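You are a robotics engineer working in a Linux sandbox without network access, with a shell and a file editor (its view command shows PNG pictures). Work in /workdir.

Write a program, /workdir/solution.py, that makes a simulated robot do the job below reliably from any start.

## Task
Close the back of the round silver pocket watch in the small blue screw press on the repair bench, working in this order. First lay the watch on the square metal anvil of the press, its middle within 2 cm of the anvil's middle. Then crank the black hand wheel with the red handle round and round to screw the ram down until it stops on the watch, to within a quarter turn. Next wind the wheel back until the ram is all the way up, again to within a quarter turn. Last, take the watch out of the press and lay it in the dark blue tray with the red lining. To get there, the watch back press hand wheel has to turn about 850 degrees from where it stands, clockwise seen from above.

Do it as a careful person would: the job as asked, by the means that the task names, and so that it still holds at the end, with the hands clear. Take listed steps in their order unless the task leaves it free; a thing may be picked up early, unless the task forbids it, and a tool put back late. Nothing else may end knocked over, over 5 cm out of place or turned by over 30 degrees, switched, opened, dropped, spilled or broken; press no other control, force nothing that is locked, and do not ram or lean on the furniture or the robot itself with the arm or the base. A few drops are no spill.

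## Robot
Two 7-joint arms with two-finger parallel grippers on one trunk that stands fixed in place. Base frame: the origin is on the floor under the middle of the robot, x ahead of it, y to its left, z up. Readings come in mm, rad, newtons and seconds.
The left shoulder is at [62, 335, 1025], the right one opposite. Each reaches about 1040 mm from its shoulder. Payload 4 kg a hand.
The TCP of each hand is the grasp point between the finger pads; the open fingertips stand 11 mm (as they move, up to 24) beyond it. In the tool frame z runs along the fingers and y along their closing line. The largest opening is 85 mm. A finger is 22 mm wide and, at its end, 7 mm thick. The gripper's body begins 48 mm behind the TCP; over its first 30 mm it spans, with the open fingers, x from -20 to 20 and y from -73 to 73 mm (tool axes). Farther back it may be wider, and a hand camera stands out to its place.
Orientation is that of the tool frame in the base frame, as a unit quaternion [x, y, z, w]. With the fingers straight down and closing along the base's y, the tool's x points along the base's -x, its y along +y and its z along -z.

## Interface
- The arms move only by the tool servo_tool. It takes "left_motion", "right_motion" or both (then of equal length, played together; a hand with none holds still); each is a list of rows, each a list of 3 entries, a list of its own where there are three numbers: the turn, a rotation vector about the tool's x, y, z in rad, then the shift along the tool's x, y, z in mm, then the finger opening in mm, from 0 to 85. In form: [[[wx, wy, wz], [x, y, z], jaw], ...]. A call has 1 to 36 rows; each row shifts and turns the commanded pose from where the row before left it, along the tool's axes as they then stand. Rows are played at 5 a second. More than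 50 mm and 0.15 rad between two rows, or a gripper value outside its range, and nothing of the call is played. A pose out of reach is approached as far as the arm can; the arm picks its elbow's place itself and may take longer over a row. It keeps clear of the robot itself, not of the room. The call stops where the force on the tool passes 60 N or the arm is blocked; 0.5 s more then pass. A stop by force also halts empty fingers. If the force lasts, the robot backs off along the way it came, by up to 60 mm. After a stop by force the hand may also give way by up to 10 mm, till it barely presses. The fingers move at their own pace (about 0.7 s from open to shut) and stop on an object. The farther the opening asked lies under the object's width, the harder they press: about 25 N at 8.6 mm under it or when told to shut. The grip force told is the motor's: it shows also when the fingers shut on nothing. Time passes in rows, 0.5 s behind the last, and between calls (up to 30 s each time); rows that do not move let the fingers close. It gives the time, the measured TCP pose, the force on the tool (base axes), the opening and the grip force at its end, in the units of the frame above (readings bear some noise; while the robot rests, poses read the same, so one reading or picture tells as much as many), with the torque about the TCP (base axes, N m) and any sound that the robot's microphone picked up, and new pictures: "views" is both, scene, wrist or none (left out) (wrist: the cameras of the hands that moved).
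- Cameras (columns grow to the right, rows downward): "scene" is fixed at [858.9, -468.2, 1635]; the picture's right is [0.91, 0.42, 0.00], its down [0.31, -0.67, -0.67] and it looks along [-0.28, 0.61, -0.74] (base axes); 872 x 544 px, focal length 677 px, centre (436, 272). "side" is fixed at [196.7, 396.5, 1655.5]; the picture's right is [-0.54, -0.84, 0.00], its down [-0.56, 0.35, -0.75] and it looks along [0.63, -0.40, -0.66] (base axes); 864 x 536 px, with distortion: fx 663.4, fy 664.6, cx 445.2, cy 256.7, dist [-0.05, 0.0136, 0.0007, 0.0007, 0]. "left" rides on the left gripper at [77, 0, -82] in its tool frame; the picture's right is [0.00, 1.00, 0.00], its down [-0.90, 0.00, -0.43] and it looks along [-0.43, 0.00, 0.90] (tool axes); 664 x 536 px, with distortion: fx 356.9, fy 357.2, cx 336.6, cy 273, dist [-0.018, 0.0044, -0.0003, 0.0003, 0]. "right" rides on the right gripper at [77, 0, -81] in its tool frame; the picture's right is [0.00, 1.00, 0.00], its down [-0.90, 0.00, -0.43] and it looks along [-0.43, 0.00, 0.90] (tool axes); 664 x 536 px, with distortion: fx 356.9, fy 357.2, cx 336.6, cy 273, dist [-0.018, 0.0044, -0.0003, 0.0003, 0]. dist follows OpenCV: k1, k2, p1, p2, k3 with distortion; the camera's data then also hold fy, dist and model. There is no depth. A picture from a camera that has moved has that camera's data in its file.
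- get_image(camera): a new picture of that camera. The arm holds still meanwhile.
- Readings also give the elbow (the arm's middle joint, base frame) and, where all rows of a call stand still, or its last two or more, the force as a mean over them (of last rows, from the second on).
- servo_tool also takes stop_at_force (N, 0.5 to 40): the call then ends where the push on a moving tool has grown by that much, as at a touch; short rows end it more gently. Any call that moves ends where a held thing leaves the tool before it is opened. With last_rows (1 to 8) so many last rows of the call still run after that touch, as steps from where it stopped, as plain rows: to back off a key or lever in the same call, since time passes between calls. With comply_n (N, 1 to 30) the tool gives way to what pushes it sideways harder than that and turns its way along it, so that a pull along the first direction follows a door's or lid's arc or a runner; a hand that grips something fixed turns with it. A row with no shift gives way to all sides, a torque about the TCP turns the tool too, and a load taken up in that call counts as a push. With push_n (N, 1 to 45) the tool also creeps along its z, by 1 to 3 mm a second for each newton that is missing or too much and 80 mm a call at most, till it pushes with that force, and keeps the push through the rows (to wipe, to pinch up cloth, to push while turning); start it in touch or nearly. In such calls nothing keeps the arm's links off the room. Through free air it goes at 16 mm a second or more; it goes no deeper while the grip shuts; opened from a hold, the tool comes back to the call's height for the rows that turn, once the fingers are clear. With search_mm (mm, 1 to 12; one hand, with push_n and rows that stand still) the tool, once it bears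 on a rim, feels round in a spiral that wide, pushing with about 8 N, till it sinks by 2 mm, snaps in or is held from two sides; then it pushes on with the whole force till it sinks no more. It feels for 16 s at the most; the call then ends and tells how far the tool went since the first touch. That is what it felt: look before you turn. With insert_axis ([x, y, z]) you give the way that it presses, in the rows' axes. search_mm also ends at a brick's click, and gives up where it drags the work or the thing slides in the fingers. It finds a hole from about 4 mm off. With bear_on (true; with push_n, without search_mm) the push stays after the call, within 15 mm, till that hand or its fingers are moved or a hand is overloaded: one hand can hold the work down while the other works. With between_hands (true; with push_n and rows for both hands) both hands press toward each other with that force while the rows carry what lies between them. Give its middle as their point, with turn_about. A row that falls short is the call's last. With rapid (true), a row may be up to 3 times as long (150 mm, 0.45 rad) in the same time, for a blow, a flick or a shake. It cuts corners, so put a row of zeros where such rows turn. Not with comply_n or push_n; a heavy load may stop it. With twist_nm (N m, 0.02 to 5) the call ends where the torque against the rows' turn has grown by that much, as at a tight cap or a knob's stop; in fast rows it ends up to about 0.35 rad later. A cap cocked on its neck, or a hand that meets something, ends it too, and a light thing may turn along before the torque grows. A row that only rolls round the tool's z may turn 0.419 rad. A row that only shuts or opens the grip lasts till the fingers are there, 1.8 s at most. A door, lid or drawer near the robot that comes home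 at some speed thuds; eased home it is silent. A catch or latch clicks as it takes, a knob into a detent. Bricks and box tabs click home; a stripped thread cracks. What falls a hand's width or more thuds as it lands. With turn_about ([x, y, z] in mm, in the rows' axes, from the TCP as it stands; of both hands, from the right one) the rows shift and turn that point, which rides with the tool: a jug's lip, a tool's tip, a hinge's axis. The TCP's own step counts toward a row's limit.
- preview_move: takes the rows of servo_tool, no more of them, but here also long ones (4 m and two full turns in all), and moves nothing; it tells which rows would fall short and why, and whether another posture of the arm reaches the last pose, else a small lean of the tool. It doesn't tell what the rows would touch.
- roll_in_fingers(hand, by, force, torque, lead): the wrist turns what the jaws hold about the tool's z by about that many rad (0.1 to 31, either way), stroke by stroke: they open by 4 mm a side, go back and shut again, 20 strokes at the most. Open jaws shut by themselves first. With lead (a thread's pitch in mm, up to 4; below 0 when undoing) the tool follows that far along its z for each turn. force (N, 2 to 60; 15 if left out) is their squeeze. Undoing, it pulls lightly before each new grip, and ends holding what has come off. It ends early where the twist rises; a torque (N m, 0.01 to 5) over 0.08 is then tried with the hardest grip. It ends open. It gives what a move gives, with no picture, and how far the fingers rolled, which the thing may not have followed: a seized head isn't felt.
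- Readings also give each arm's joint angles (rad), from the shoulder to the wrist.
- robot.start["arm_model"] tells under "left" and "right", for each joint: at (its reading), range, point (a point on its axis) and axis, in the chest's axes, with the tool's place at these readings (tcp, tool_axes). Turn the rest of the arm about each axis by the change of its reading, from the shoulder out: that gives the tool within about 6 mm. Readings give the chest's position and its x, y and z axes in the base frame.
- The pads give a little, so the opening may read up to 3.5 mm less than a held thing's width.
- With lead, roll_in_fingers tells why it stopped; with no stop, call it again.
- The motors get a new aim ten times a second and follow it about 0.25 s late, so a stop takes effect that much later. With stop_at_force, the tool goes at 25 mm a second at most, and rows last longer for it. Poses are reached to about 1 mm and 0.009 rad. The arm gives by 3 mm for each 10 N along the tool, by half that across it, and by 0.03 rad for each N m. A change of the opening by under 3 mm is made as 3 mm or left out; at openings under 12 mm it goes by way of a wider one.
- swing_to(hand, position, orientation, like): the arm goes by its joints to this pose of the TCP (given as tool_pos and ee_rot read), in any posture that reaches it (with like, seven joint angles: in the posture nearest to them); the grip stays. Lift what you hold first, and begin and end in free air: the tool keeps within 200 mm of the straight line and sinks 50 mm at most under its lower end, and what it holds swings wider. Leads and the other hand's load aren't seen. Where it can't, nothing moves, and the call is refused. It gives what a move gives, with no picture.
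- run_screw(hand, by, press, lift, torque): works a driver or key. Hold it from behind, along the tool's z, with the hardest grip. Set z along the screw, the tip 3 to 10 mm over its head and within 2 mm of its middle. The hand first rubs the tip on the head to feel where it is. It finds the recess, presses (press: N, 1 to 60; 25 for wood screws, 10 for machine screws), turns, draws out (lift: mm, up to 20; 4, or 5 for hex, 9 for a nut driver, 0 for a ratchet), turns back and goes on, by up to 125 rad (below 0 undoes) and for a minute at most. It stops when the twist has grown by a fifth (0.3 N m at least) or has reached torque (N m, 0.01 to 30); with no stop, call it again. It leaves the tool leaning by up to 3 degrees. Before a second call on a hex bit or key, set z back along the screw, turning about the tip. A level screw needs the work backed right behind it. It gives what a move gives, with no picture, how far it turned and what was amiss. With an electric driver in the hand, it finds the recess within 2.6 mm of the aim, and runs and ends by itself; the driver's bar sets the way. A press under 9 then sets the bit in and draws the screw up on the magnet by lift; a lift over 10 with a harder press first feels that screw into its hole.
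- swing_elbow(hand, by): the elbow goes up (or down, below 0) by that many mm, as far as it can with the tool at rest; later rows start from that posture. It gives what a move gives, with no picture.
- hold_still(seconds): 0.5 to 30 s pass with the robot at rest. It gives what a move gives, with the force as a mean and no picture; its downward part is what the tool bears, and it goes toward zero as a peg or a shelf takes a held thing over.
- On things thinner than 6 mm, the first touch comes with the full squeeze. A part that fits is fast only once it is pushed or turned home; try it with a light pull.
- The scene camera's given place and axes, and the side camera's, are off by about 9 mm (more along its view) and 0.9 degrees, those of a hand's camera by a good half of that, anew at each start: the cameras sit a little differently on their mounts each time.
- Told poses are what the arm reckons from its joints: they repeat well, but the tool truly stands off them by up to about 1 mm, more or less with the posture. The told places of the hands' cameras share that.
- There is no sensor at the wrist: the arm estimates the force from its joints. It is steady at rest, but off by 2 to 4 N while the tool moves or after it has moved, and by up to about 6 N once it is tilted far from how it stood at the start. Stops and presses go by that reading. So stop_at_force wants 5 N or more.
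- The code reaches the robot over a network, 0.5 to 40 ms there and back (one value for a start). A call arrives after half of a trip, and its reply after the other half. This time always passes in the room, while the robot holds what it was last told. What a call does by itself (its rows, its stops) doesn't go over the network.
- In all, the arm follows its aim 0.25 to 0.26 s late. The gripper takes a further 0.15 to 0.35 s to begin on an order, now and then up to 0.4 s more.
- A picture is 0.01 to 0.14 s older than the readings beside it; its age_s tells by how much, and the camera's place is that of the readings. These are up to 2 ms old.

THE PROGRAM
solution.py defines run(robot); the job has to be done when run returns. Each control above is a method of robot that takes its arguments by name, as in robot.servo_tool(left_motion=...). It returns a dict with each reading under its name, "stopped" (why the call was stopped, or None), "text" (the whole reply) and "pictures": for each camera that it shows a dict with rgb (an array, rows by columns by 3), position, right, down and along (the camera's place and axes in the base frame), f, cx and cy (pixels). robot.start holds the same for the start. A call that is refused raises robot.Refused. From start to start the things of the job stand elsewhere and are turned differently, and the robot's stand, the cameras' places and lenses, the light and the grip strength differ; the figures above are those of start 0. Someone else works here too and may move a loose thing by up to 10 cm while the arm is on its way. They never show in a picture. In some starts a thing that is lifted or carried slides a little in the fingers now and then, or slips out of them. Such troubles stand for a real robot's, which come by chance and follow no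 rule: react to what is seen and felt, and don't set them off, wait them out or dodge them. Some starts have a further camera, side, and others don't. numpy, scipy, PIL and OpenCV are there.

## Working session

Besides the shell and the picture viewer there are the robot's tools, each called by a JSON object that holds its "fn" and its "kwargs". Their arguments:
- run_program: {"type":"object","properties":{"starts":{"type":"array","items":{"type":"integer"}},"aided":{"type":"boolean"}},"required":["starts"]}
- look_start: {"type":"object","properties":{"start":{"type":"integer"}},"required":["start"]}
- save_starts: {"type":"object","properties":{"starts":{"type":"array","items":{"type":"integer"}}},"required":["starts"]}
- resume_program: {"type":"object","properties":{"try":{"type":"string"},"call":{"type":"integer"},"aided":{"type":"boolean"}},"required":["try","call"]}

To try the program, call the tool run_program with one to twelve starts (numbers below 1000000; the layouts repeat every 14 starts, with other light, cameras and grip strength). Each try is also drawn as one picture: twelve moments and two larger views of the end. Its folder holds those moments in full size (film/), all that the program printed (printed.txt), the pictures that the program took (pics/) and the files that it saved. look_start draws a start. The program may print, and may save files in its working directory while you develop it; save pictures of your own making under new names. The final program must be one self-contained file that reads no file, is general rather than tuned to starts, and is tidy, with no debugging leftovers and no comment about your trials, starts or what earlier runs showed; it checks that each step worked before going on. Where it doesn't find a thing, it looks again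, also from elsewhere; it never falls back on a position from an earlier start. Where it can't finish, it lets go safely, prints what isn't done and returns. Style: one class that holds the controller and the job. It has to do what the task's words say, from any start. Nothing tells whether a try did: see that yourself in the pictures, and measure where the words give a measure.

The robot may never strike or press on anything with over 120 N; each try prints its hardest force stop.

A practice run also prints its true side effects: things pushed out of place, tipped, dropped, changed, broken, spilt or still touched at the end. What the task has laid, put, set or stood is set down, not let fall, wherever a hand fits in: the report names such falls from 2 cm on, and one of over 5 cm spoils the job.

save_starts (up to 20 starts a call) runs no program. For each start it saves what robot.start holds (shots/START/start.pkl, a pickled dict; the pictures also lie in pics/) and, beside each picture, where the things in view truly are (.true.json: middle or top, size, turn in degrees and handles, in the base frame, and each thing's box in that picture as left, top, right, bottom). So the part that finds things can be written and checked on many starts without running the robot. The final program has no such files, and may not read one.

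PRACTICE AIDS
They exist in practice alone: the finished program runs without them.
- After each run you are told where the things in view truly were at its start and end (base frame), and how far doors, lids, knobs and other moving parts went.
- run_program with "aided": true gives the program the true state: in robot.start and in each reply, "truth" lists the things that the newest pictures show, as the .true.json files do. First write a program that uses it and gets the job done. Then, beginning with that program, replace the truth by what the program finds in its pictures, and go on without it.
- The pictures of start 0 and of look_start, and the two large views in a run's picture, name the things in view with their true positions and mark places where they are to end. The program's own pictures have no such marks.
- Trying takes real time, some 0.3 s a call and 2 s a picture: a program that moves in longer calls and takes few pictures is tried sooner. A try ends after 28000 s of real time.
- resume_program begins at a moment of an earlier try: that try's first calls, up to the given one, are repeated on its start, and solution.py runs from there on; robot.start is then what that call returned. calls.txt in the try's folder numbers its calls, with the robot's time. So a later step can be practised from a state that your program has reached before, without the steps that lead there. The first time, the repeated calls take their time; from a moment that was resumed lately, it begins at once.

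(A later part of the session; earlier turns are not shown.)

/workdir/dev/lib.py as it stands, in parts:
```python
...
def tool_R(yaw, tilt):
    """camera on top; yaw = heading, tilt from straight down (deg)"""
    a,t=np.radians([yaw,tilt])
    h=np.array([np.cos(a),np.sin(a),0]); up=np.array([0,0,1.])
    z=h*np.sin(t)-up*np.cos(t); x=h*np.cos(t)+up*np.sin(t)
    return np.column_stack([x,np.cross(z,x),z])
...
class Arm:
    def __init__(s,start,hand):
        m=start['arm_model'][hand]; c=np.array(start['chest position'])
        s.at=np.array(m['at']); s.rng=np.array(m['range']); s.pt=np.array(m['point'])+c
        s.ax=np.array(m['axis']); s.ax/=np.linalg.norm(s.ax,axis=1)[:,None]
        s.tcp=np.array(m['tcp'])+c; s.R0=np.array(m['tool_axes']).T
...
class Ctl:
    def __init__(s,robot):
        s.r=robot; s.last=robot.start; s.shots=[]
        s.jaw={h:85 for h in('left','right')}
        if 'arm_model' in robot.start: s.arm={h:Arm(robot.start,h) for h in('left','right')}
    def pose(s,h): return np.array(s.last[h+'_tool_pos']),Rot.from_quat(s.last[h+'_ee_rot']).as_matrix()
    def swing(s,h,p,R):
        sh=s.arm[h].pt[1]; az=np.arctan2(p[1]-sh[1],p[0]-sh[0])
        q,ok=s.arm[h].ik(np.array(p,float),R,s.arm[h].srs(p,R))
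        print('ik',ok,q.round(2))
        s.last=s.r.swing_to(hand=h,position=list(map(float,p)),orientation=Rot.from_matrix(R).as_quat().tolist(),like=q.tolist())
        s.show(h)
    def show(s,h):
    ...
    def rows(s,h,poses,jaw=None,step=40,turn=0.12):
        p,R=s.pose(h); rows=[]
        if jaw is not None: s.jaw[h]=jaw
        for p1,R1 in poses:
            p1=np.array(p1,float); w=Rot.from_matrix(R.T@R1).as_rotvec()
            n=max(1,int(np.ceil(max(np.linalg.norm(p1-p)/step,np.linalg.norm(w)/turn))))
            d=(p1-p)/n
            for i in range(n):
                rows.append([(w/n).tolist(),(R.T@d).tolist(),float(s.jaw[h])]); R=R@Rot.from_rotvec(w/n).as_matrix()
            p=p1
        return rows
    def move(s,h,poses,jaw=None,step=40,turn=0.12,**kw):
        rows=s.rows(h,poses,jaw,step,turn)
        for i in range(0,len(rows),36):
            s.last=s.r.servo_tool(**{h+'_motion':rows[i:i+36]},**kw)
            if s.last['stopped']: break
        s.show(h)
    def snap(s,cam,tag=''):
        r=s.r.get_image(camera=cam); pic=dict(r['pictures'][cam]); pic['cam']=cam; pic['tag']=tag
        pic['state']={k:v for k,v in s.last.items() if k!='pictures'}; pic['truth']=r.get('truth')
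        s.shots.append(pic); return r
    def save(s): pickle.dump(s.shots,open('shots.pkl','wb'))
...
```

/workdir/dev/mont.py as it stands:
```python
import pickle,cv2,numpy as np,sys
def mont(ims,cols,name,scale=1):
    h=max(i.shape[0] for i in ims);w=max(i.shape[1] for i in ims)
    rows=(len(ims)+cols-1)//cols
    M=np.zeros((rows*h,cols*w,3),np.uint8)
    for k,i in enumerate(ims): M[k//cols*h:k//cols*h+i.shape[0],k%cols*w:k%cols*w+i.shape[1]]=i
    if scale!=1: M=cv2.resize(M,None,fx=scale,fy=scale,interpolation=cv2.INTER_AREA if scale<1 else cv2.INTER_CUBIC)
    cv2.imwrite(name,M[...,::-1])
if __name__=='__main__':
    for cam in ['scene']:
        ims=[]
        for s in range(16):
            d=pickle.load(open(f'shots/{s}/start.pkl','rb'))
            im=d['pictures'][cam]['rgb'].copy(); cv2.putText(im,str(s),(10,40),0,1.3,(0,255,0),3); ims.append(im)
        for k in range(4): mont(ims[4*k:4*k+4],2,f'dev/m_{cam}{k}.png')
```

View /workdir/dev/a.png

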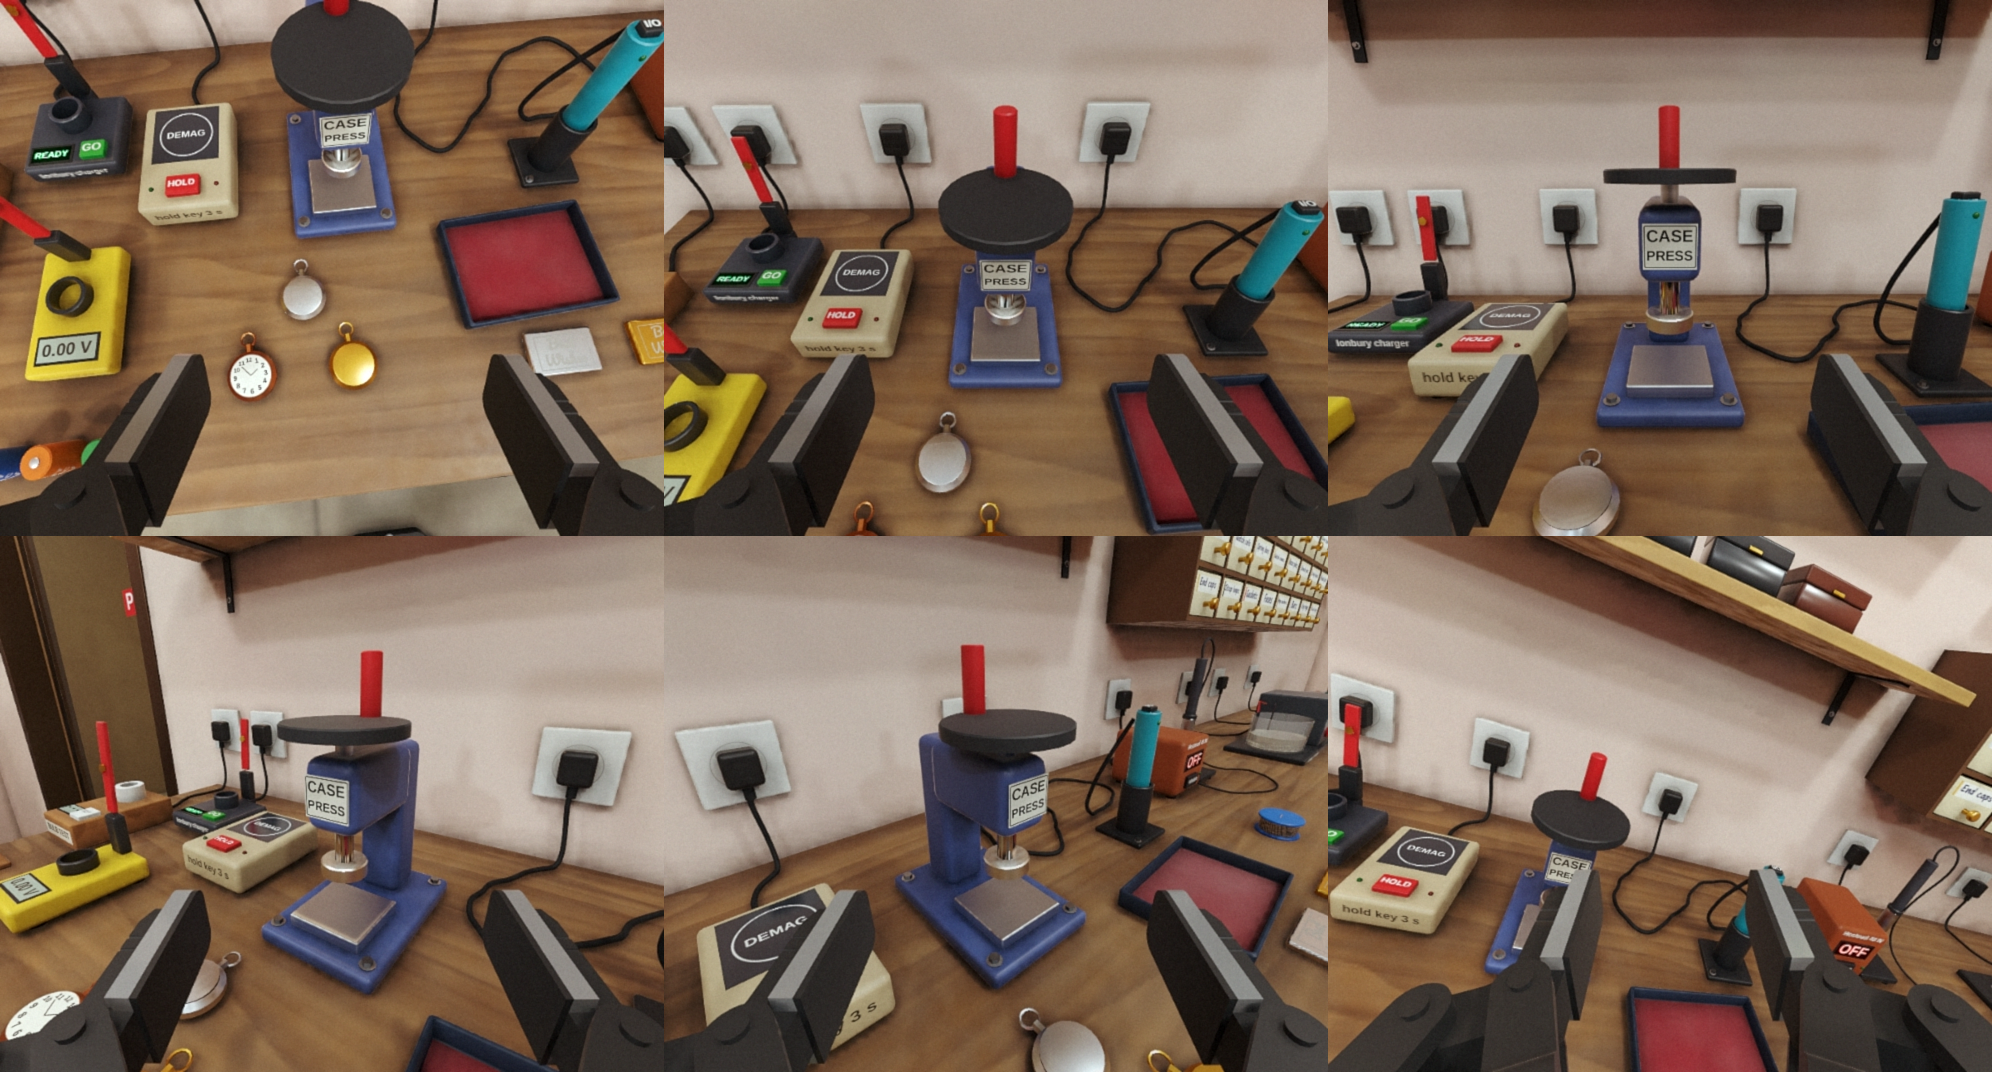

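View /workdir/dev/b.png

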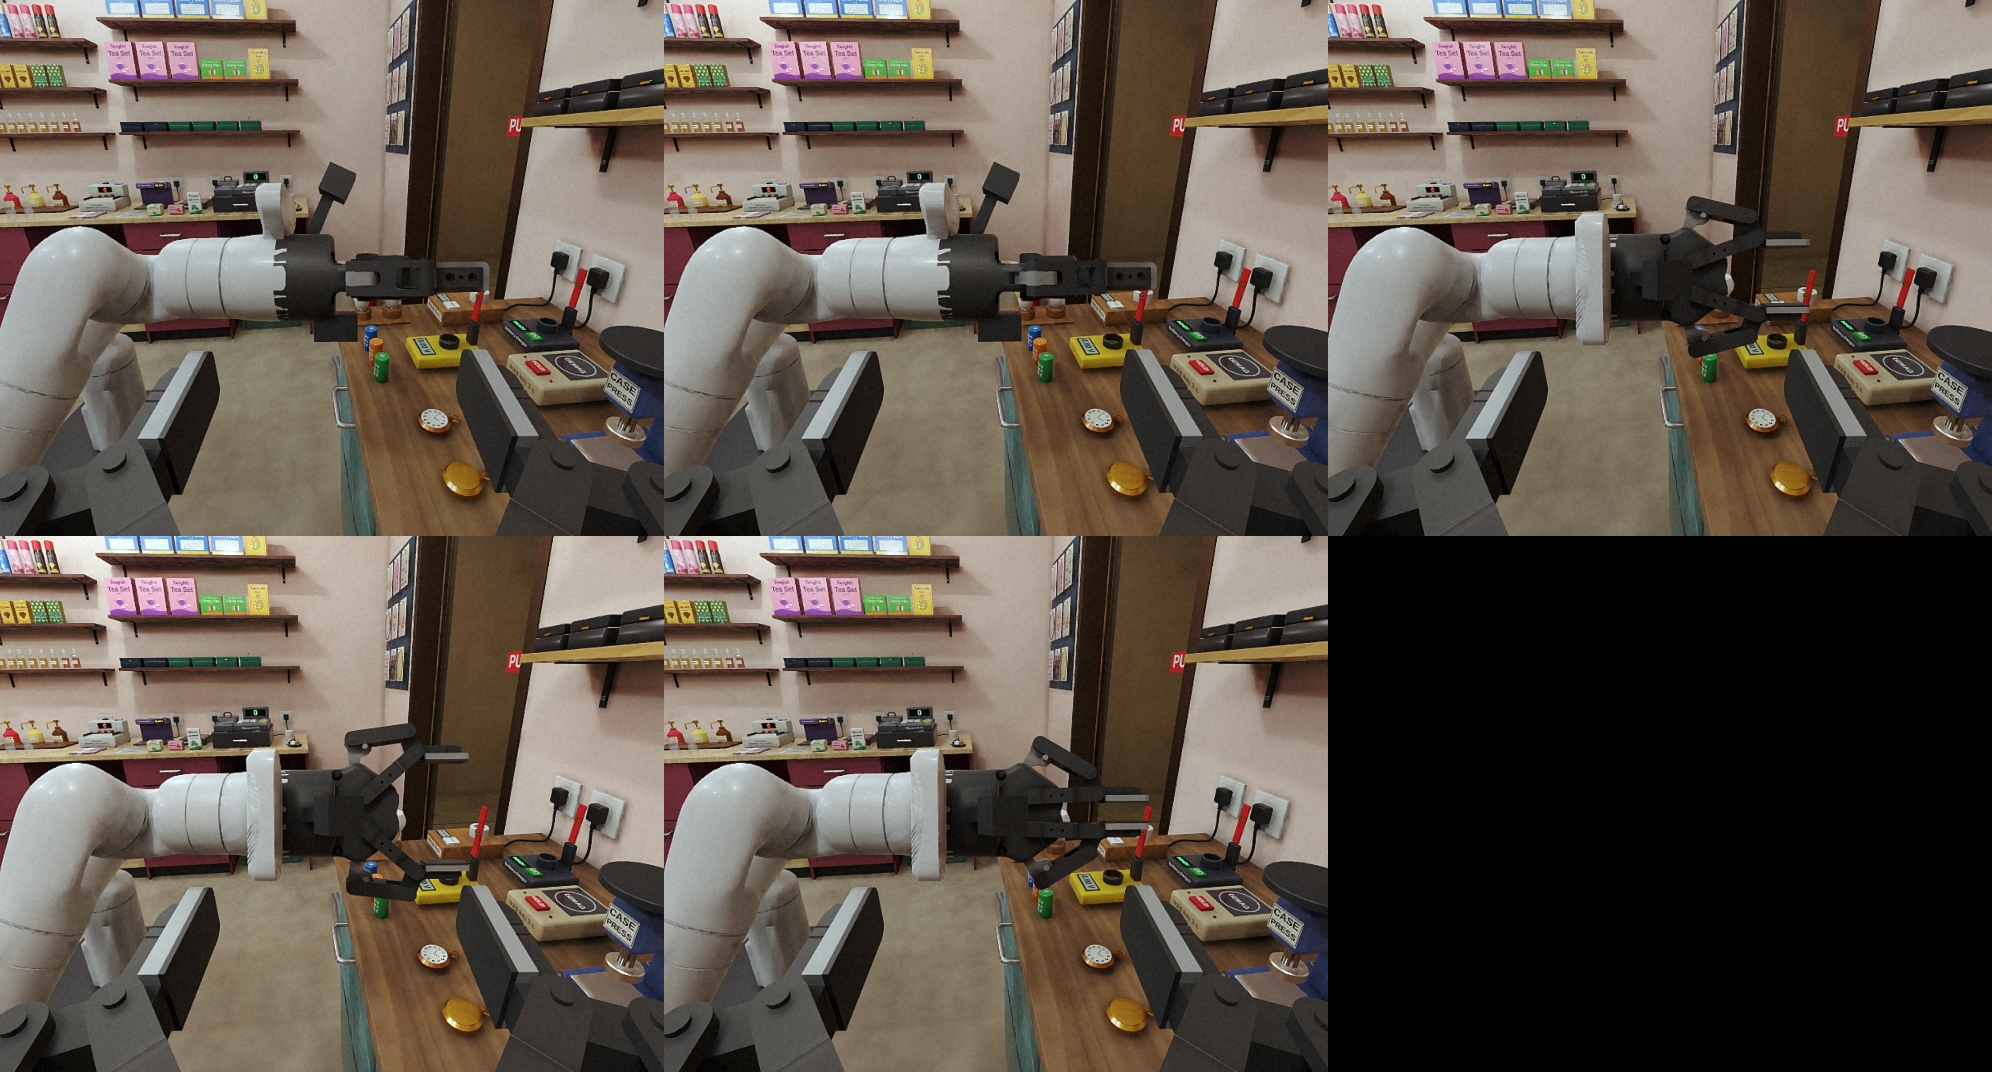

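```bash
cd /workdir/dev; cat > cam.py <<'E'
from lib import *
from mont import mont
def proj(pic,P):
    P=np.asarray(P,float)-pic['position']; z=P@pic['along']; x=P@pic['right']/z; y=P@pic['down']/z
    if 'dist' in pic:
        k1,k2,p1,p2,k3=pic['dist']; r=x*x+y*y; g=1+k1*r+k2*r*r+k3*r**3
        x,y=x*g+2*p1*x*y+p2*(r+2*x*x),y*g+p1*(r+2*y*y)+2*p2*x*y
    return np.stack([x*pic['f']+pic['cx'],y*pic.get('fy',pic['f'])+pic['cy']],-1)
def rect(pic,o,u,v,ur,vr,sc,grid=10):
    a=np.arange(ur[0],ur[1],1/sc); b=np.arange(vr[1],vr[0],-1/sc)
    P=np.array(o)+a[None,:,None]*np.array(u)+b[:,None,None]*np.array(v)
    uv=proj(pic,P).astype(np.float32)-0.5
    im=cv2.remap(pic['rgb'],uv[...,0],uv[...,1],cv2.INTER_CUBIC)
    im=(255*(im/255.)**0.7).astype(np.uint8)
    if grid:
        ov=im.copy()
        for x in range(ur[0],ur[1],grid):
            cv2.line(ov,(int((x-ur[0])*sc),0),(int((x-ur[0])*sc),9999),(0,255,0) if x%50 else (255,255,0),1)
        for y in range(vr[0],vr[1],grid):
            cv2.line(ov,(0,int((vr[1]-y)*sc)),(9999,int((vr[1]-y)*sc)),(0,255,0) if y%50 else (255,255,0),1)
        im=cv2.addWeighted(im,0.7,ov,0.3,0)
        for x in range(ur[0],ur[1],grid):
            if x%50==0: cv2.putText(im,str(x),(int((x-ur[0])*sc),12),0,0.45,(0,0,255),1)
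        for y in range(vr[0],vr[1],grid):
            if y%50==0: cv2.putText(im,str(y),(0,int((vr[1]-y)*sc)),0,0.45,(0,0,255),1)
    return im
E
python3 -c "
from cam import *
S=pickle.load(open('../runs/002_start0/shots.pkl','rb'))
ims=[]
for i,ax in((10,0),(12,1)):
    s=S[i]; p=np.array(s['state']['left_tool_pos']); R=Rot.from_quat(s['state']['left_ee_rot']).as_matrix()
    ims.append(rect(s,p,R[:,2],R[:,ax],(-200,50),(-80,120),3))
A=np.array([811,152,881.]); a=np.radians(6); f=np.array([np.cos(a),np.sin(a),0]); r=np.array([f[1],-f[0],0])
ims.append(rect(S[3],A,r,[0,0,1],(-100,100),(-40,230),3))
ims.append(rect(S[5],A,f,[0,0,1],(-100,150),(-40,230),3))
mont(ims,2,'a.png')
"
```

```text
(no output)
```

View /workdir/dev/a.png

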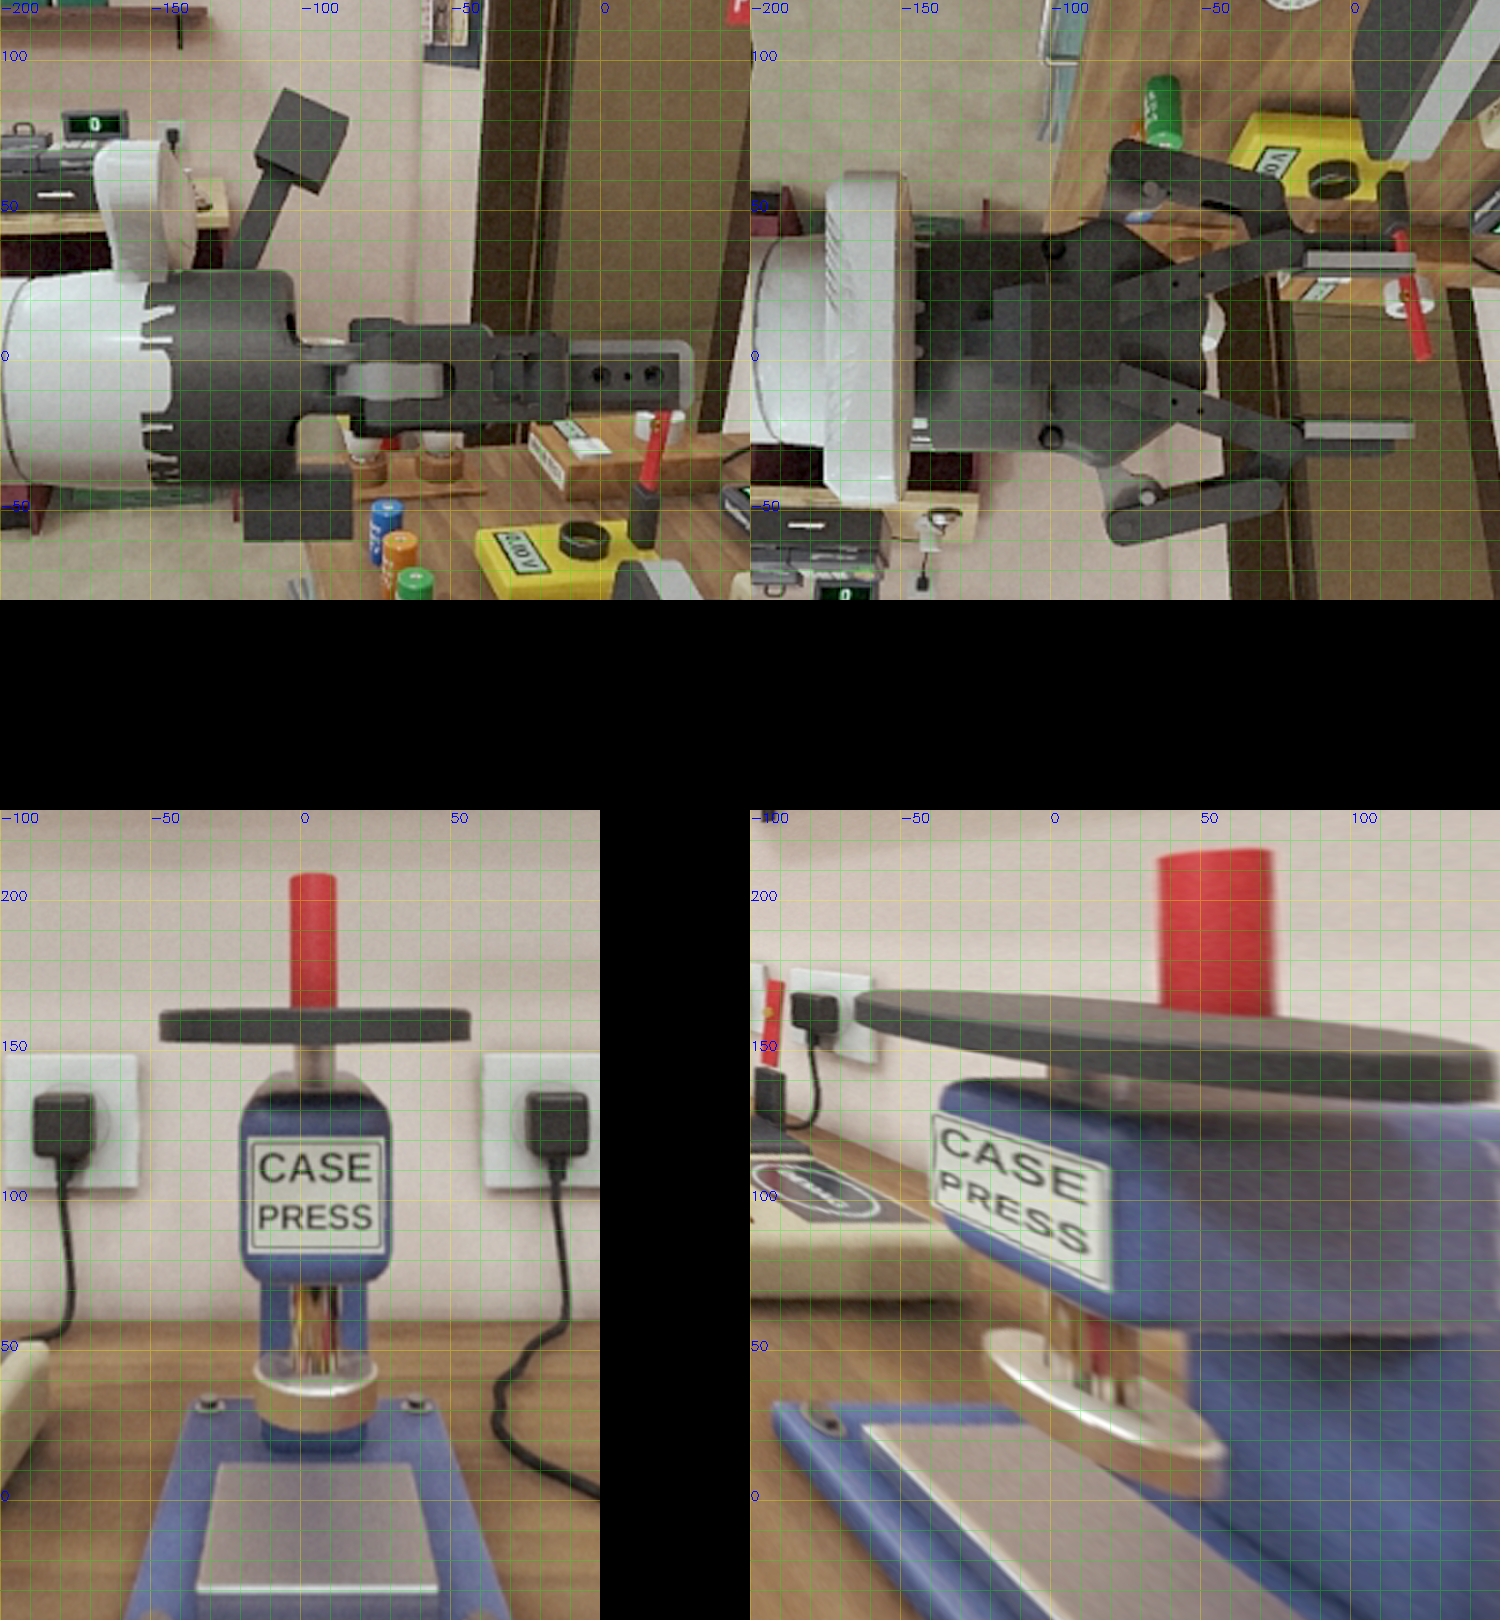

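```bash
cd /workdir; cat > dev/e2.py <<'E'
def tip(g): return np.interp(g,[0,16,48,66,85],[24,23.8,21,17,11])
def grasp(W,zb,yaw,tilt,clear=1.5):
    R=tool_R(yaw,tilt); a=np.radians(yaw); h=np.array([np.cos(a),np.sin(a),0])
    corner=np.array([W[0],W[1],zb+clear-1])+h*3
    return corner-R@np.array([-11,0,21.]),R
def run(robot):
    c=Ctl(robot); h='left'; up=np.array([0,0,1.])
    T=robot.start['truth']
    A=np.array([t for t in T if 'anvil' in t['name']][0]['top']); yaw=[t for t in T if 'anvil' in t['name']][0]['yaw']+90
    W=np.array(T[0]['centre']); zb=A[2]-28
    f=np.array([np.cos(np.radians(yaw)),np.sin(np.radians(yaw)),0])
    def tr(tag,cam=h):
        r=c.snap(cam,tag); print('   ',tag,[(t['name'][-5:],t.get('centre'),t.get('now',t.get('yaw')),t.get('tilt',t.get('handles'))) for t in r['truth'] if 'back' in t['name'] or t is r['truth'][0]])
    try:
        p,R=grasp(W,zb,-10,55)
        c.swing(h,p+up*120,R); tr('above')
        c.move(h,[(p+up*40,R)],jaw=70); tr('near')
        c.move(h,[(p-up*10,R)],step=2,stop_at_force=6); print(c.last['text'][:300]); print('planned',p); tr('touch')
        c.move(h,[(p,R)]); c.move(h,[c.pose(h)]*4,jaw=30); tr('shut')
        c.move(h,[(p+up*38,R)],step=10); tr('lift')
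        p,R=grasp(A-f*3,A[2],yaw,63)
        c.move(h,[(p+up*11-f*70,R)],step=10); tr('front')
        c.move(h,[(p+up*11,R)],step=5,stop_at_force=8); tr('in')
        c.move(h,[(p-up*3,R)],step=1.5,stop_at_force=6); print('planned',p); tr('down')
        c.move(h,[(p,R)]); c.move(h,[c.pose(h)]*3,jaw=66); tr('open')
        c.move(h,[(p+up*8,R),(p+up*12-f*110,R)],step=10); tr('out')
        R=tool_R(yaw,68); C=A+up*198; off=R@np.array([0,0,5.])
        hp=lambda a:C+40*np.array([np.cos(np.radians(yaw-a)),np.sin(np.radians(yaw-a)),0])-off
        c.move(h,[(p+up*210-f*110,R),(hp(0)-f*50,R)],jaw=50); tr('prehandle')
        c.move(h,[(hp(0),R)],step=10); c.move(h,[c.pose(h)]*4,jaw=14); tr('grip')
        a=0
        while a<1000:
            c.move(h,[(hp(a+k*7.5),R) for k in range(1,7)],stop_at_force=18); a+=45
            if a%180==0 or c.last['stopped']: tr(str(a))
            if c.last['stopped']: print(c.last['text'][:400]); break
        tr('end','scene')
    finally: c.save()
E
cat dev/lib.py dev/e2.py > solution.py
```

```text
(no output)
```

{"fn": "run_program", "kwargs": {"starts": [0], "aided": true}}

```text
start 0: the program ran to its end; ended at 51 s after 33 calls; force stops 0; side effects: watch press wheel is still touched; picture: runs/003_start0/film.png
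truly, at the start (base frame, mm): pocket watch middle [684.0, 193.0, 860.0], turned -84.0 degrees; watch press anvil top [811.0, 152.0, 881.0], turned -84.0 degrees; watch back press hand wheel middle [816.0, 153.0, 1044.0], turned to 180.0 degrees (shut 0.0, open 1300.0); finished repairs tray top [722.0, -43.0, 857.0], turned 100.0 degrees; torch cell middle [537.0, 354.0, 878.0], turned -84.0 degrees; gift plaque middle [627.0, -69.0, 857.0], turned -84.0 degrees; pocket watch middle [604.0, 241.0, 860.0], turned -79.0 degrees; pocket watch middle [615.0, 141.0, 860.0], turned -79.0 degrees; torch cell middle [532.0, 404.0, 878.0], turned -84.0 degrees; gift plaque middle [639.0, -178.0, 857.0], turned -84.0 degrees
truly, at the end (base frame, mm): pocket watch middle [807.0, 151.0, 888.0], turned -69.0 degrees; watch press anvil top [811.0, 152.0, 881.0], turned -84.0 degrees; watch back press hand wheel middle [806.0, 151.0, 1044.0], turned to 346.4 degrees (shut 0.0, open 1300.0); finished repairs tray top [722.0, -43.0, 857.0], turned 100.0 degrees; watch back press ram middle [811.0, 152.0, 944.0], slid to 9.6 (shut 0.0, open 36.0); engraving pen switch middle [857.0, -90.0, 1023.0], slid to -0.0 (shut 0.0, open 2.0); demagnetiser key middle [797.0, 322.0, 897.0], slid to -0.0 (shut 0.0, open 2.0); pocket watch middle [615.0, 141.0, 860.0], turned -79.0 degrees; engraving pen middle [857.0, -92.0, 941.0], turned -84.0 degrees; pocket watch middle [604.0, 241.0, 860.0], turned -79.0 degrees; finished repairs tray middle [722.0, -43.0, 863.0], turned 100.0 degrees; demagnetiser middle [842.0, 327.0, 874.0], turned -84.0 degrees; cell tester probe arm middle [726.0, 425.0, 985.0], turned to 95.0 degrees (shut -2.0, open 95.0); watch box middle [968.0, 178.0,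 1318.0], turned -85.0 degrees; watch box middle [981.0, 72.0, 1318.0], turned -84.0 degrees; gift plaque middle [627.0, -69.0, 857.0], turned -84.0 degrees
truly, parts that move: watch back press hand wheel turns from 0 (shut) to 1300 (open) degrees: 180 at the start, 180 to 346.4 on the way, 346.4 at the end; watch back press ram slides from 0 (shut) to 36 (open) mm: 5 at the start, 5 to 9.6 on the way, 9.6 at the end; demagnetiser key slides from 0 (shut) to 2 (open) mm: -0 at the start, -0 to -0 on the way, -0 at the end; cell tester probe arm turns from -2 (shut) to 95 (open) degrees: 95 at the start, 95 to 95 on the way, 95 at the end; repair bench first drawer slides from 0 (shut) to 340 (open) mm: 0 at the start, 0 to 0 on the way, 0 at the end; engraving pen switch slides from 0 (shut) to 2 (open) mm: -0 at the start, -0 to -0 on the way, -0 at the end; watch box lid turns from 0 (shut) to 105 (open) degrees: -0 at the start, -0 to -0 on the way, -0 at the end; watch box lid turns from 0 (shut) to 105 (open) degrees: -0 at the start, -0 to -0 on the way, -0 at the end
9] F [2.3, 0.1, 3.2] M [0.21, 0.29, 0.31] gap 66.0 0.0 [0.693, 0.742, 0.197, 1.97, -0.855, -0.681, 0.271] None
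    out [('watch', [807.0, 151.0, 888.0], -69.0, 0), ('wheel', [816.0, 153.0, 1044.0], 180.0, [[850.0, 157.0, 1073.0]]), ('s ram', [811.0, 152.0, 949.0], 5.0, None)]
36.2 left [797.5, 151.3, 1079.8] F [2.7, 2.0, 2.6] M [-0.28, 0.07, 0.23] gap 49.9 0.0 [0.679, 0.616, 0.4, 1.581, -1.297, -0.321, 0.887] None
    prehandle [('watch', [807.0, 151.0, 888.0], -69.0, 0), ('wheel', [816.0, 153.0, 1044.0], 180.0, [[850.0, 157.0, 1073.0]]), ('s ram', [811.0, 152.0, 949.0], 5.0, None)]
38.6 left [846.4, 156.0, 1081.4] F [1.7, 1.8, 3.0] M [-0.08, 0.3, 0.13] gap 49.9 0.0 [0.621, 0.705, 0.421, 1.408, -1.538, -0.244, 1.126] None
40.7 left [846.2, 155.5, 1081.3] F [2.8, 0.5, 2.3] M [0.12, 0.38, 0.25] gap 17.5 17.3 [0.623, 0.705, 0.421, 1.407, -1.548, -0.25, 1.138] None
    grip [('watch', [807.0, 151.0, 888.0], -69.0, 0), ('wheel', [816.0, 153.0, 1044.0], 181.2, [[851.0, 156.0, 1073.0]]), ('s ram', [811.0, 152.0, 949.0], 5.0, None)]
43.1 left [838.5, 128.9, 1081.6] F [3.1, 4.6, 3.5] M [0.08, 0.19, 0.1] gap 17.3 18.8 [0.646, 0.709, 0.37, 1.382, -1.663, -0.323, 1.251] None
45.8 left [811.6, 112.6, 1081.3] F [6.4, 5.0, 4.8] M [-0.01, 0.25, 0.01] gap 17.5 21.0 [0.728, 0.677, 0.414, 1.471, -1.524, -0.347, 1.075] None
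48.1 left [780.6, 114.5, 1081.4] F [8.3, -2.6, 4.4] M [0.16, 0.03, 0.42] gap 18.0 22.8 [0.77, 0.618, 0.417, 1.576, -1.438, -0.37, 0.986] None
50.4 left [757.9, 137.5, 1081.3] F [1.0, 3.0, 3.8] M [0.07, 0.36, 0.49] gap 17.3 16.0 [0.759, 0.553, 0.412, 1.684, -1.285, -0.372, 0.852] stopped in row 6 (left hand): the force on the tool changed by as much as was asked; the commanded pose now lies on the row's line, as far along as the tool got
    180 [('watch', [807.0, 151.0, 888.0], -69.0, 0), ('wheel', [806.0, 151.0, 1044.0], 346.4, [[773.0, 139.0, 1073.0]]), ('s ram', [811.0, 152.0, 944.0], 9.6, None)]
time: 50.4
left_tool_pos: [757.9, 137.5, 1081.3]
left_ee_rot: [0.83, 0.04, 0.556, -0.024]
left_contact_force: [1.0, 3.0, 3.8]
left_moment: [0.07, 0.36, 0.49]
left_finger_gap: 17.3
left_grasp_force: 16.0
left_joint angles: [0.759, 0.553, 0.412, 1.684, -1.285, -0.372, 0.852]
left_elbow: [226.0, 181.0, 1381.0]
right_tool_pos: [366.8, -83.3, 1183.1]
right_ee_rot: [0.0, 1.0, 0.0, 0.0]
right_contact_for
    end [('watch', [807.0, 151.0, 888.0], -69.0, 0), ('wheel', [806.0, 151.0, 1044.0], 346.4, [[773.0, 139.0, 1073.0]]), ('s ram', [811.0, 152.0, 944.0], 9.6, None)]
```

```bash
cd /workdir; head -c 7000 runs/003_start0/printed.txt
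```

```text
ik True [ 0.23  0.42 -0.02  2.01 -0.26 -0.25  0.21]
7.7 left [676.5, 194.4, 994.8] F [2.5, 1.0, 2.7] M [0.11, 0.33, 0.16] gap 85.2 0.0 [0.209, 0.421, -0.042, 2.002, -0.286, -0.246, 0.25] None
    above [('watch', [684.0, 193.0, 860.0], -84.0, 0), ('wheel', [816.0, 153.0, 1044.0], 180.0, [[850.0, 157.0, 1073.0]]), ('s ram', [811.0, 152.0, 949.0], 5.0, None)]
8.9 left [676.7, 194.4, 914.6] F [2.0, 1.4, 2.5] M [-0.05, 0.33, 0.25] gap 70.3 0.1 [0.192, 0.602, -0.072, 2.077, -0.182, -0.508, 0.152] None
    near [('watch', [684.0, 193.0, 860.0], -84.0, 0), ('wheel', [816.0, 153.0, 1044.0], 180.0, [[850.0, 157.0, 1073.0]]), ('s ram', [811.0, 152.0, 949.0], 5.0, None)]
14.7 left [676.2, 194.2, 871.7] F [2.1, 0.0, 4.0] M [0.09, 0.42, 0.38] gap 70.3 0.1 [0.176, 0.709, -0.089, 2.093, -0.152, -0.623, 0.124] stopped in row 26 (left hand): the force on the tool changed by as much as was asked; the commanded pose now lies on the row's line, as far along as the tool got
time: 14.7
left_tool_pos: [676.2, 194.2, 871.7]
left_ee_rot: [0.884, -0.075, 0.459, 0.042]
left_contact_force: [2.1, 0.0, 4.0]
left_moment: [0.09, 0.42, 0.38]
left_finger_gap: 70.3
left_grasp_force: 0.1
left_joint angles: [0.176, 0.709, -0.089, 2.093, -0.152, -0.623, 0.124]
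left_elbow: [329.9, 286.8
planned [676.22705803 194.37057939 874.55577765]
    touch [('watch', [684.0, 193.0, 860.0], -84.0, 0), ('wheel', [816.0, 153.0, 1044.0], 180.0, [[850.0, 157.0, 1073.0]]), ('s ram', [811.0, 152.0, 949.0], 5.0, None)]
15.5 left [676.1, 194.4, 874.6] F [2.0, 0.5, 2.2] M [-0.04, 0.24, 0.38] gap 70.3 0.1 [0.18, 0.703, -0.087, 2.096, -0.154, -0.628, 0.127] None
17.2 left [676.2, 194.6, 874.7] F [2.1, 0.6, 3.3] M [0.01, 0.23, 0.49] gap 47.3 25.3 [0.18, 0.703, -0.086, 2.096, -0.154, -0.63, 0.127] None
    shut [('watch', [684.0, 193.0, 860.0], -84.0, 0), ('wheel', [816.0, 153.0, 1044.0], 180.0, [[850.0, 157.0, 1073.0]]), ('s ram', [811.0, 152.0, 949.0], 5.0, None)]
18.6 left [676.3, 193.9, 912.3] F [3.1, 0.8, 0.6] M [-0.03, 0.08, 0.38] gap 47.3 24.5 [0.192, 0.602, -0.068, 2.072, -0.18, -0.492, 0.147] None
    lift [('watch', [684.0, 193.0, 897.0], -84.0, 1), ('wheel', [816.0, 153.0, 1044.0], 180.0, [[850.0, 157.0, 1073.0]]), ('s ram', [811.0, 152.0, 949.0], 5.0, None)]
21.0 left [727.6, 142.3, 911.4] F [3.7, 0.5, 1.7] M [0.0, 0.39, 0.36] gap 47.3 24.7 [0.634, 0.778, 0.197, 1.859, -0.843, -0.623, 0.312] None
    front [('watch', [737.0, 144.0, 898.0], -68.0, 8), ('wheel', [816.0, 153.0, 1044.0], 180.0, [[850.0, 157.0, 1073.0]]), ('s ram', [811.0, 152.0, 949.0], 5.0, None)]
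24.6 left [798.0, 152.3, 912.0] F [3.4, -0.2, 2.7] M [0.19, 0.34, 0.44] gap 47.3 25.4 [0.562, 0.859, 0.236, 1.649, -0.846, -0.482, 0.37] None
    in [('watch', [807.0, 153.0, 898.0], -68.0, 8), ('wheel', [816.0, 153.0, 1044.0], 180.0, [[850.0, 157.0, 1073.0]]), ('s ram', [811.0, 152.0, 949.0], 5.0, None)]
27.1 left [798.1, 150.3, 902.4] F [4.0, 0.8, 6.8] M [0.06, 0.35, 0.32] gap 47.3 25.2 [0.565, 0.88, 0.234, 1.644, -0.843, -0.499, 0.361] None
planned [797.35790297 150.56615782 900.83487226]
    down [('watch', [808.0, 151.0, 889.0], -69.0, 3), ('wheel', [816.0, 153.0, 1044.0], 180.0, [[850.0, 157.0, 1073.0]]), ('s ram', [811.0, 152.0, 949.0], 5.0, None)]
27.9 left [797.8, 150.2, 901.3] F [4.3, 0.8, 7.4] M [-0.01, 0.21, 0.38] gap 46.8 25.3 [0.567, 0.881, 0.236, 1.642, -0.85, -0.494, 0.365] None
29.9 left [797.7, 150.2, 901.2] F [3.3, 0.6, 2.8] M [0.12, 0.27, 0.33] gap 66.0 0.1 [0.567, 0.881, 0.236, 1.644, -0.848, -0.496, 0.363] None
    open [('watch', [807.0, 151.0, 888.0], -69.0, 0), ('wheel', [816.0, 153.0, 1044.0], 180.0, [[850.0, 157.0, 1073.0]]), ('s ram', [811.0, 152.0, 949.0], 5.0, None)]
33.1 left [686.6, 138.7, 908.9] F [2.3, 0.1, 3.2] M [0.21, 0.29, 0.31] gap 66.0 0.0 [0.693, 0.742, 0.197, 1.97, -0.855, -0.681, 0.271] None
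    out [('watch', [807.0, 151.0, 888.0], -69.0, 0), ('wheel', [816.0, 153.0, 1044.0], 180.0, [[850.0, 157.0, 1073.0]]), ('s ram', [811.0, 152.0, 949.0], 5.0, None)]
36.2 left [797.5, 151.3, 1079.8] F [2.7, 2.0, 2.6] M [-0.28, 0.07, 0.23] gap 49.9 0.0 [0.679, 0.616, 0.4, 1.581, -1.297, -0.321, 0.887] None
    prehandle [('watch', [807.0, 151.0, 888.0], -69.0, 0), ('wheel', [816.0, 153.0, 1044.0], 180.0, [[850.0, 157.0, 1073.0]]), ('s ram', [811.0, 152.0, 949.0], 5.0, None)]
38.6 left [846.4, 156.0, 1081.4] F [1.7, 1.8, 3.0] M [-0.08, 0.3, 0.13] gap 49.9 0.0 [0.621, 0.705, 0.421, 1.408, -1.538, -0.244, 1.126] None
40.7 left [846.2, 155.5, 1081.3] F [2.8, 0.5, 2.3] M [0.12, 0.38, 0.25] gap 17.5 17.3 [0.623, 0.705, 0.421, 1.407, -1.548, -0.25, 1.138] None
    grip [('watch', [807.0, 151.0, 888.0], -69.0, 0), ('wheel', [816.0, 153.0, 1044.0], 181.2, [[851.0, 156.0, 1073.0]]), ('s ram', [811.0, 152.0, 949.0], 5.0, None)]
43.1 left [838.5, 128.9, 1081.6] F [3.1, 4.6, 3.5] M [0.08, 0.19, 0.1] gap 17.3 18.8 [0.646, 0.709, 0.37, 1.382, -1.663, -0.323, 1.251] None
45.8 left [811.6, 112.6, 1081.3] F [6.4, 5.0, 4.8] M [-0.01, 0.25, 0.01] gap 17.5 21.0 [0.728, 0.677, 0.414, 1.471, -1.524, -0.347, 1.075] None
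48.1 left [780.6, 114.5, 1081.4] F [8.3, -2.6, 4.4] M [0.16, 0.03, 0.42] gap 18.0 22.8 [0.77, 0.618, 0.417, 1.576, -1.438, -0.37, 0.986] None
50.4 left [757.9, 137.5, 1081.3] F [1.0, 3.0, 3.8] M [0.07, 0.36, 0.49] gap 17.3 16.0 [0.759, 0.553, 0.412, 1.684, -1.285, -0.372, 0.852] stopped in row 6 (left hand): the force on the tool changed by as much as was asked; the commanded pose now lies on the row's line, as far along as the tool got
    180 [('watch', [807.0, 151.0, 888.0], -69.0, 0), ('wheel', [806.0, 151.0, 1044.0], 346.4, [[773.0, 139.0, 1073.0]]), ('s ram', [811.0, 152.0, 944.0], 9.6, None)]
time: 50.4
left_tool_pos: [757.9, 137.5, 1081.3]
left_ee_rot: [0.83, 0.04, 0.556, -0.024]
left_contact_force: [1.0, 3.0, 3.8]
left_moment: [0.07, 0.36, 0.49]
left_finger_gap: 17.3
left_grasp_force: 16.0
left_joint angles: [0.759, 0.553, 0.412, 1.684, -1.285, -0.372, 0.852]
left_elbow: [226.0, 181.0, 1381.0]
right_tool_pos: [366.8, -83.3, 1183.1]
right_ee_rot: [0.0, 1.0, 0.0, 0.0]
right_contact_for
    end [('watch', [807.0, 151.0, 888.0], -69.0, 0), ('wheel', [806.0, 151.0, 1044.0], 346.4, [[773.0, 139.0, 1073.0]]), ('s ram', [811.0, 152.0, 944.0], 9.6, None)]
```

```bash
cd /workdir; cut -c1-100 runs/003_start0/calls.txt | sed -n 20,28p; python3 - <<'E'
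s=open('dev/lib.py').read()
s=s.replace("s.r=robot; s.last=robot.start; s.shots=[]","s.r=robot; s.last=robot.start; s.shots=[]; s.cmd={h:s.pose(h) for h in('left','right')}")
s=s.replace("like=q.tolist())\n","like=q.tolist()); s.cmd[h]=(np.array(p,float),R)\n")
s=s.replace("p,R=s.pose(h); rows=[]","p,R=s.cmd[h]; rows=[]; s.trail=[(p,R)]")
s=s.replace("R=R@Rot.from_rotvec(w/n).as_matrix()\n","R=R@Rot.from_rotvec(w/n).as_matrix(); s.trail.append((p+d*(i+1),R))\n")
s=s.replace("""            if s.last['stopped']: break
""","""            s.cmd[h]=s.trail[min(i+36,len(rows))]
            if s.last['stopped']: s.cmd[h]=s.pose(h); break
""")
open('dev/lib.py','w').write(s)
E
cat > dev/e3.py <<'E'
def run(robot):
    c=Ctl(robot); h='left'; up=np.array([0,0,1.]); c.show=lambda h:None
    A=np.array([811,152,881.]); yaw=6
    R=tool_R(yaw,68); C=A+up*198; off=R@np.array([0,0,5.])
    hp=lambda a:C+40*np.array([np.cos(np.radians(yaw-a)),np.sin(np.radians(yaw-a)),0])-off
    def log(a,pic=True):
        l=c.last; e=(c.pose(h)[0]-hp(a)).round(1); s=''
        if pic:
            r=c.snap(h); t=[t for t in r['truth'] if 'wheel' in t['name']][0]; s=(round(t['now']-180,1),(np.array(t['handles'][0])-c.pose(h)[0]-off)[:2].round())
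        print(a,'err',e,'F',l[h+'_contact_force'],'M',l[h+'_moment'],l[h+'_finger_gap'],l[h+'_grasp_force'],*s,(l['stopped'] or '')[:60])
    try:
        c.move(h,[(hp(0),R)],jaw=50,step=10); log(0,False); c.move(h,[c.cmd[h]]*4,jaw=14); log(0)
        a=0
        while a<900:
            n=3 if a<360 else 6
            c.move(h,[(hp(a+k*7.5),R) for k in range(1,n+1)],stop_at_force=20); a+=7.5*n
            log(a,a%45==0 or c.last['stopped'])
            if c.last['stopped']: print([k for k in c.last if 'left' not in k and 'right' not in k]); break
    finally: c.save()
E
cat dev/lib.py dev/e3.py > solution.py
```

```text
20 29.9 s get_image
21 33.1 s servo_tool
22 33.1 s get_image
23 36.2 s servo_tool
24 36.2 s get_image
25 38.6 s servo_tool
26 40.7 s servo_tool
27 40.7 s get_image
28 43.1 s servo_tool
```

{"fn": "resume_program", "kwargs": {"try": "runs/003_start0", "call": 23, "aided": true}}

```text
start 0: the program ran to its end; ended at 53 s after 17 calls; force stops 0; side effects: watch press wheel is still touched; picture: runs/004_start0/film.png
truly, at the start (base frame, mm): pocket watch middle [684.0, 193.0, 860.0], turned -84.0 degrees; watch press anvil top [811.0, 152.0, 881.0], turned -84.0 degrees; watch back press hand wheel middle [816.0, 153.0, 1044.0], turned to 180.0 degrees (shut 0.0, open 1300.0); finished repairs tray top [722.0, -43.0, 857.0], turned 100.0 degrees; torch cell middle [537.0, 354.0, 878.0], turned -84.0 degrees; gift plaque middle [627.0, -69.0, 857.0], turned -84.0 degrees; pocket watch middle [604.0, 241.0, 860.0], turned -79.0 degrees; pocket watch middle [615.0, 141.0, 860.0], turned -79.0 degrees; torch cell middle [532.0, 404.0, 878.0], turned -84.0 degrees; gift plaque middle [639.0, -178.0, 857.0], turned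 -84.0 degrees
truly, at the end (base frame, mm): pocket watch middle [807.0, 151.0, 888.0], turned -69.0 degrees; watch press anvil top [811.0, 152.0, 881.0], turned -84.0 degrees; watch back press hand wheel middle [805.0, 152.0, 1044.0], turned to 356.8 degrees (shut 0.0, open 1300.0); finished repairs tray top [722.0, -43.0, 857.0], turned 100.0 degrees; watch back press ram middle [811.0, 152.0, 944.0], slid to 9.9 (shut 0.0, open 36.0); demagnetiser key middle [797.0, 322.0, 897.0], slid to -0.0 (shut 0.0, open 2.0); engraving pen switch middle [857.0, -90.0, 1023.0], slid to -0.0 (shut 0.0, open 2.0); pocket watch middle [615.0, 141.0, 860.0], turned -79.0 degrees; engraving pen middle [857.0, -92.0, 941.0], turned -84.0 degrees; pocket watch middle [604.0, 241.0, 860.0], turned -79.0 degrees; demagnetiser middle [842.0, 327.0, 874.0], turned -84.0 degrees; finished repairs tray middle [722.0, -43.0, 863.0], turned 100.0 degrees; cell tester probe arm middle [726.0, 425.0, 985.0], turned to 95.0 degrees (shut -2.0, open 95.0); watch box middle [968.0, 178.0, 1318.0], turned -85.0 degrees; watch box middle [981.0, 72.0, 1318.0], turned -84.0 degrees; gift plaque middle [627.0, -69.0, 857.0], turned -84.0 degrees
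truly, parts that move: watch back press hand wheel turns from 0 (shut) to 1300 (open) degrees: 180 at the start, 180 to 356.8 on the way, 356.8 at the end; watch back press ram slides from 0 (shut) to 36 (open) mm: 5 at the start, 5 to 9.9 on the way, 9.9 at the end; demagnetiser key slides from 0 (shut) to 2 (open) mm: -0 at the start, -0 to -0 on the way, -0 at the end; cell tester probe arm turns from -2 (shut) to 95 (open) degrees: 95 at the start, 95 to 95 on the way, 95 at the end; repair bench first drawer slides from 0 (shut) to 340 (open) mm: 0 at the start, 0 to 0 on the way, 0 at the end; engraving pen switch slides from 0 (shut) to 2 (open) mm: -0 at the start, -0 to -0 on the way, -0 at the end; watch box lid turns from 0 (shut) to 105 (open) degrees: -0 at the start, -0 to -0 on the way, -0 at the end; watch box lid turns from 0 (shut) to 105 (open) degrees: -0 at the start, -0 to -0 on the way, -0 at the end
0 err [0.1 0.2 0.9] F [2.5, 0.9, 2.8] M [-0.05, 0.26, 0.26] 49.9 0.1 
0 err [-0.7 -0.3  1. ] F [3.9, 0.2, 2.4] M [0.04, 0.39, 0.29] 17.5 17.0 1.5 [1. 0.] 
22.5 err [1.2 4.3 1.3] F [5.1, 4.5, 3.3] M [0.2, 0.3, 0.1] 17.3 22.1 
45.0 err [1.7 5.4 1.3] F [6.1, 5.5, 2.2] M [0.21, 0.0, -0.09] 17.5 23.2 36.5 [ 1. -0.] 
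67.5 err [3.4 5.1 1.1] F [9.3, 5.8, 3.6] M [0.04, 0.07, -0.29] 17.5 23.3 
90.0 err [2.9 2.1 1.3] F [8.8, 2.3, 2.9] M [0.29, 0.06, -0.09] 17.3 22.4 76.4 [6. 1.] 
112.5 err [ 2.  -2.1  1.4] F [8.1, -0.7, 2.7] M [0.2, 0.03, 0.17] 17.5 24.6 
135.0 err [ 0.8 -7.1  1.3] F [7.5, -4.5, 2.9] M [0.21, -0.05, 0.13] 17.5 24.0 114.5 [11.  0.] 
157.5 err [ -3.3 -13.    1.4] F [0.6, -9.3, 4.4] M [0.2, 0.07, 0.26] 17.5 23.4 
180.0 err [ -5.2 -23.    1.2] F [-0.9, -15.9, 2.6] M [0.36, -0.03, -0.25] 17.5 24.1 144.1 [15.  1.] 
202.5 err [-12.5 -18.3   1.4] F [0.5, 3.2, 4.2] M [0.13, 0.12, 0.57] 18.0 24.6 176.8 [11.  1.] stopped in row 3 (left hand): the force on the tool changed 
['stopped', 'text', 'time', 'chest position', 'chest axes', 'truth', 'pictures']
```

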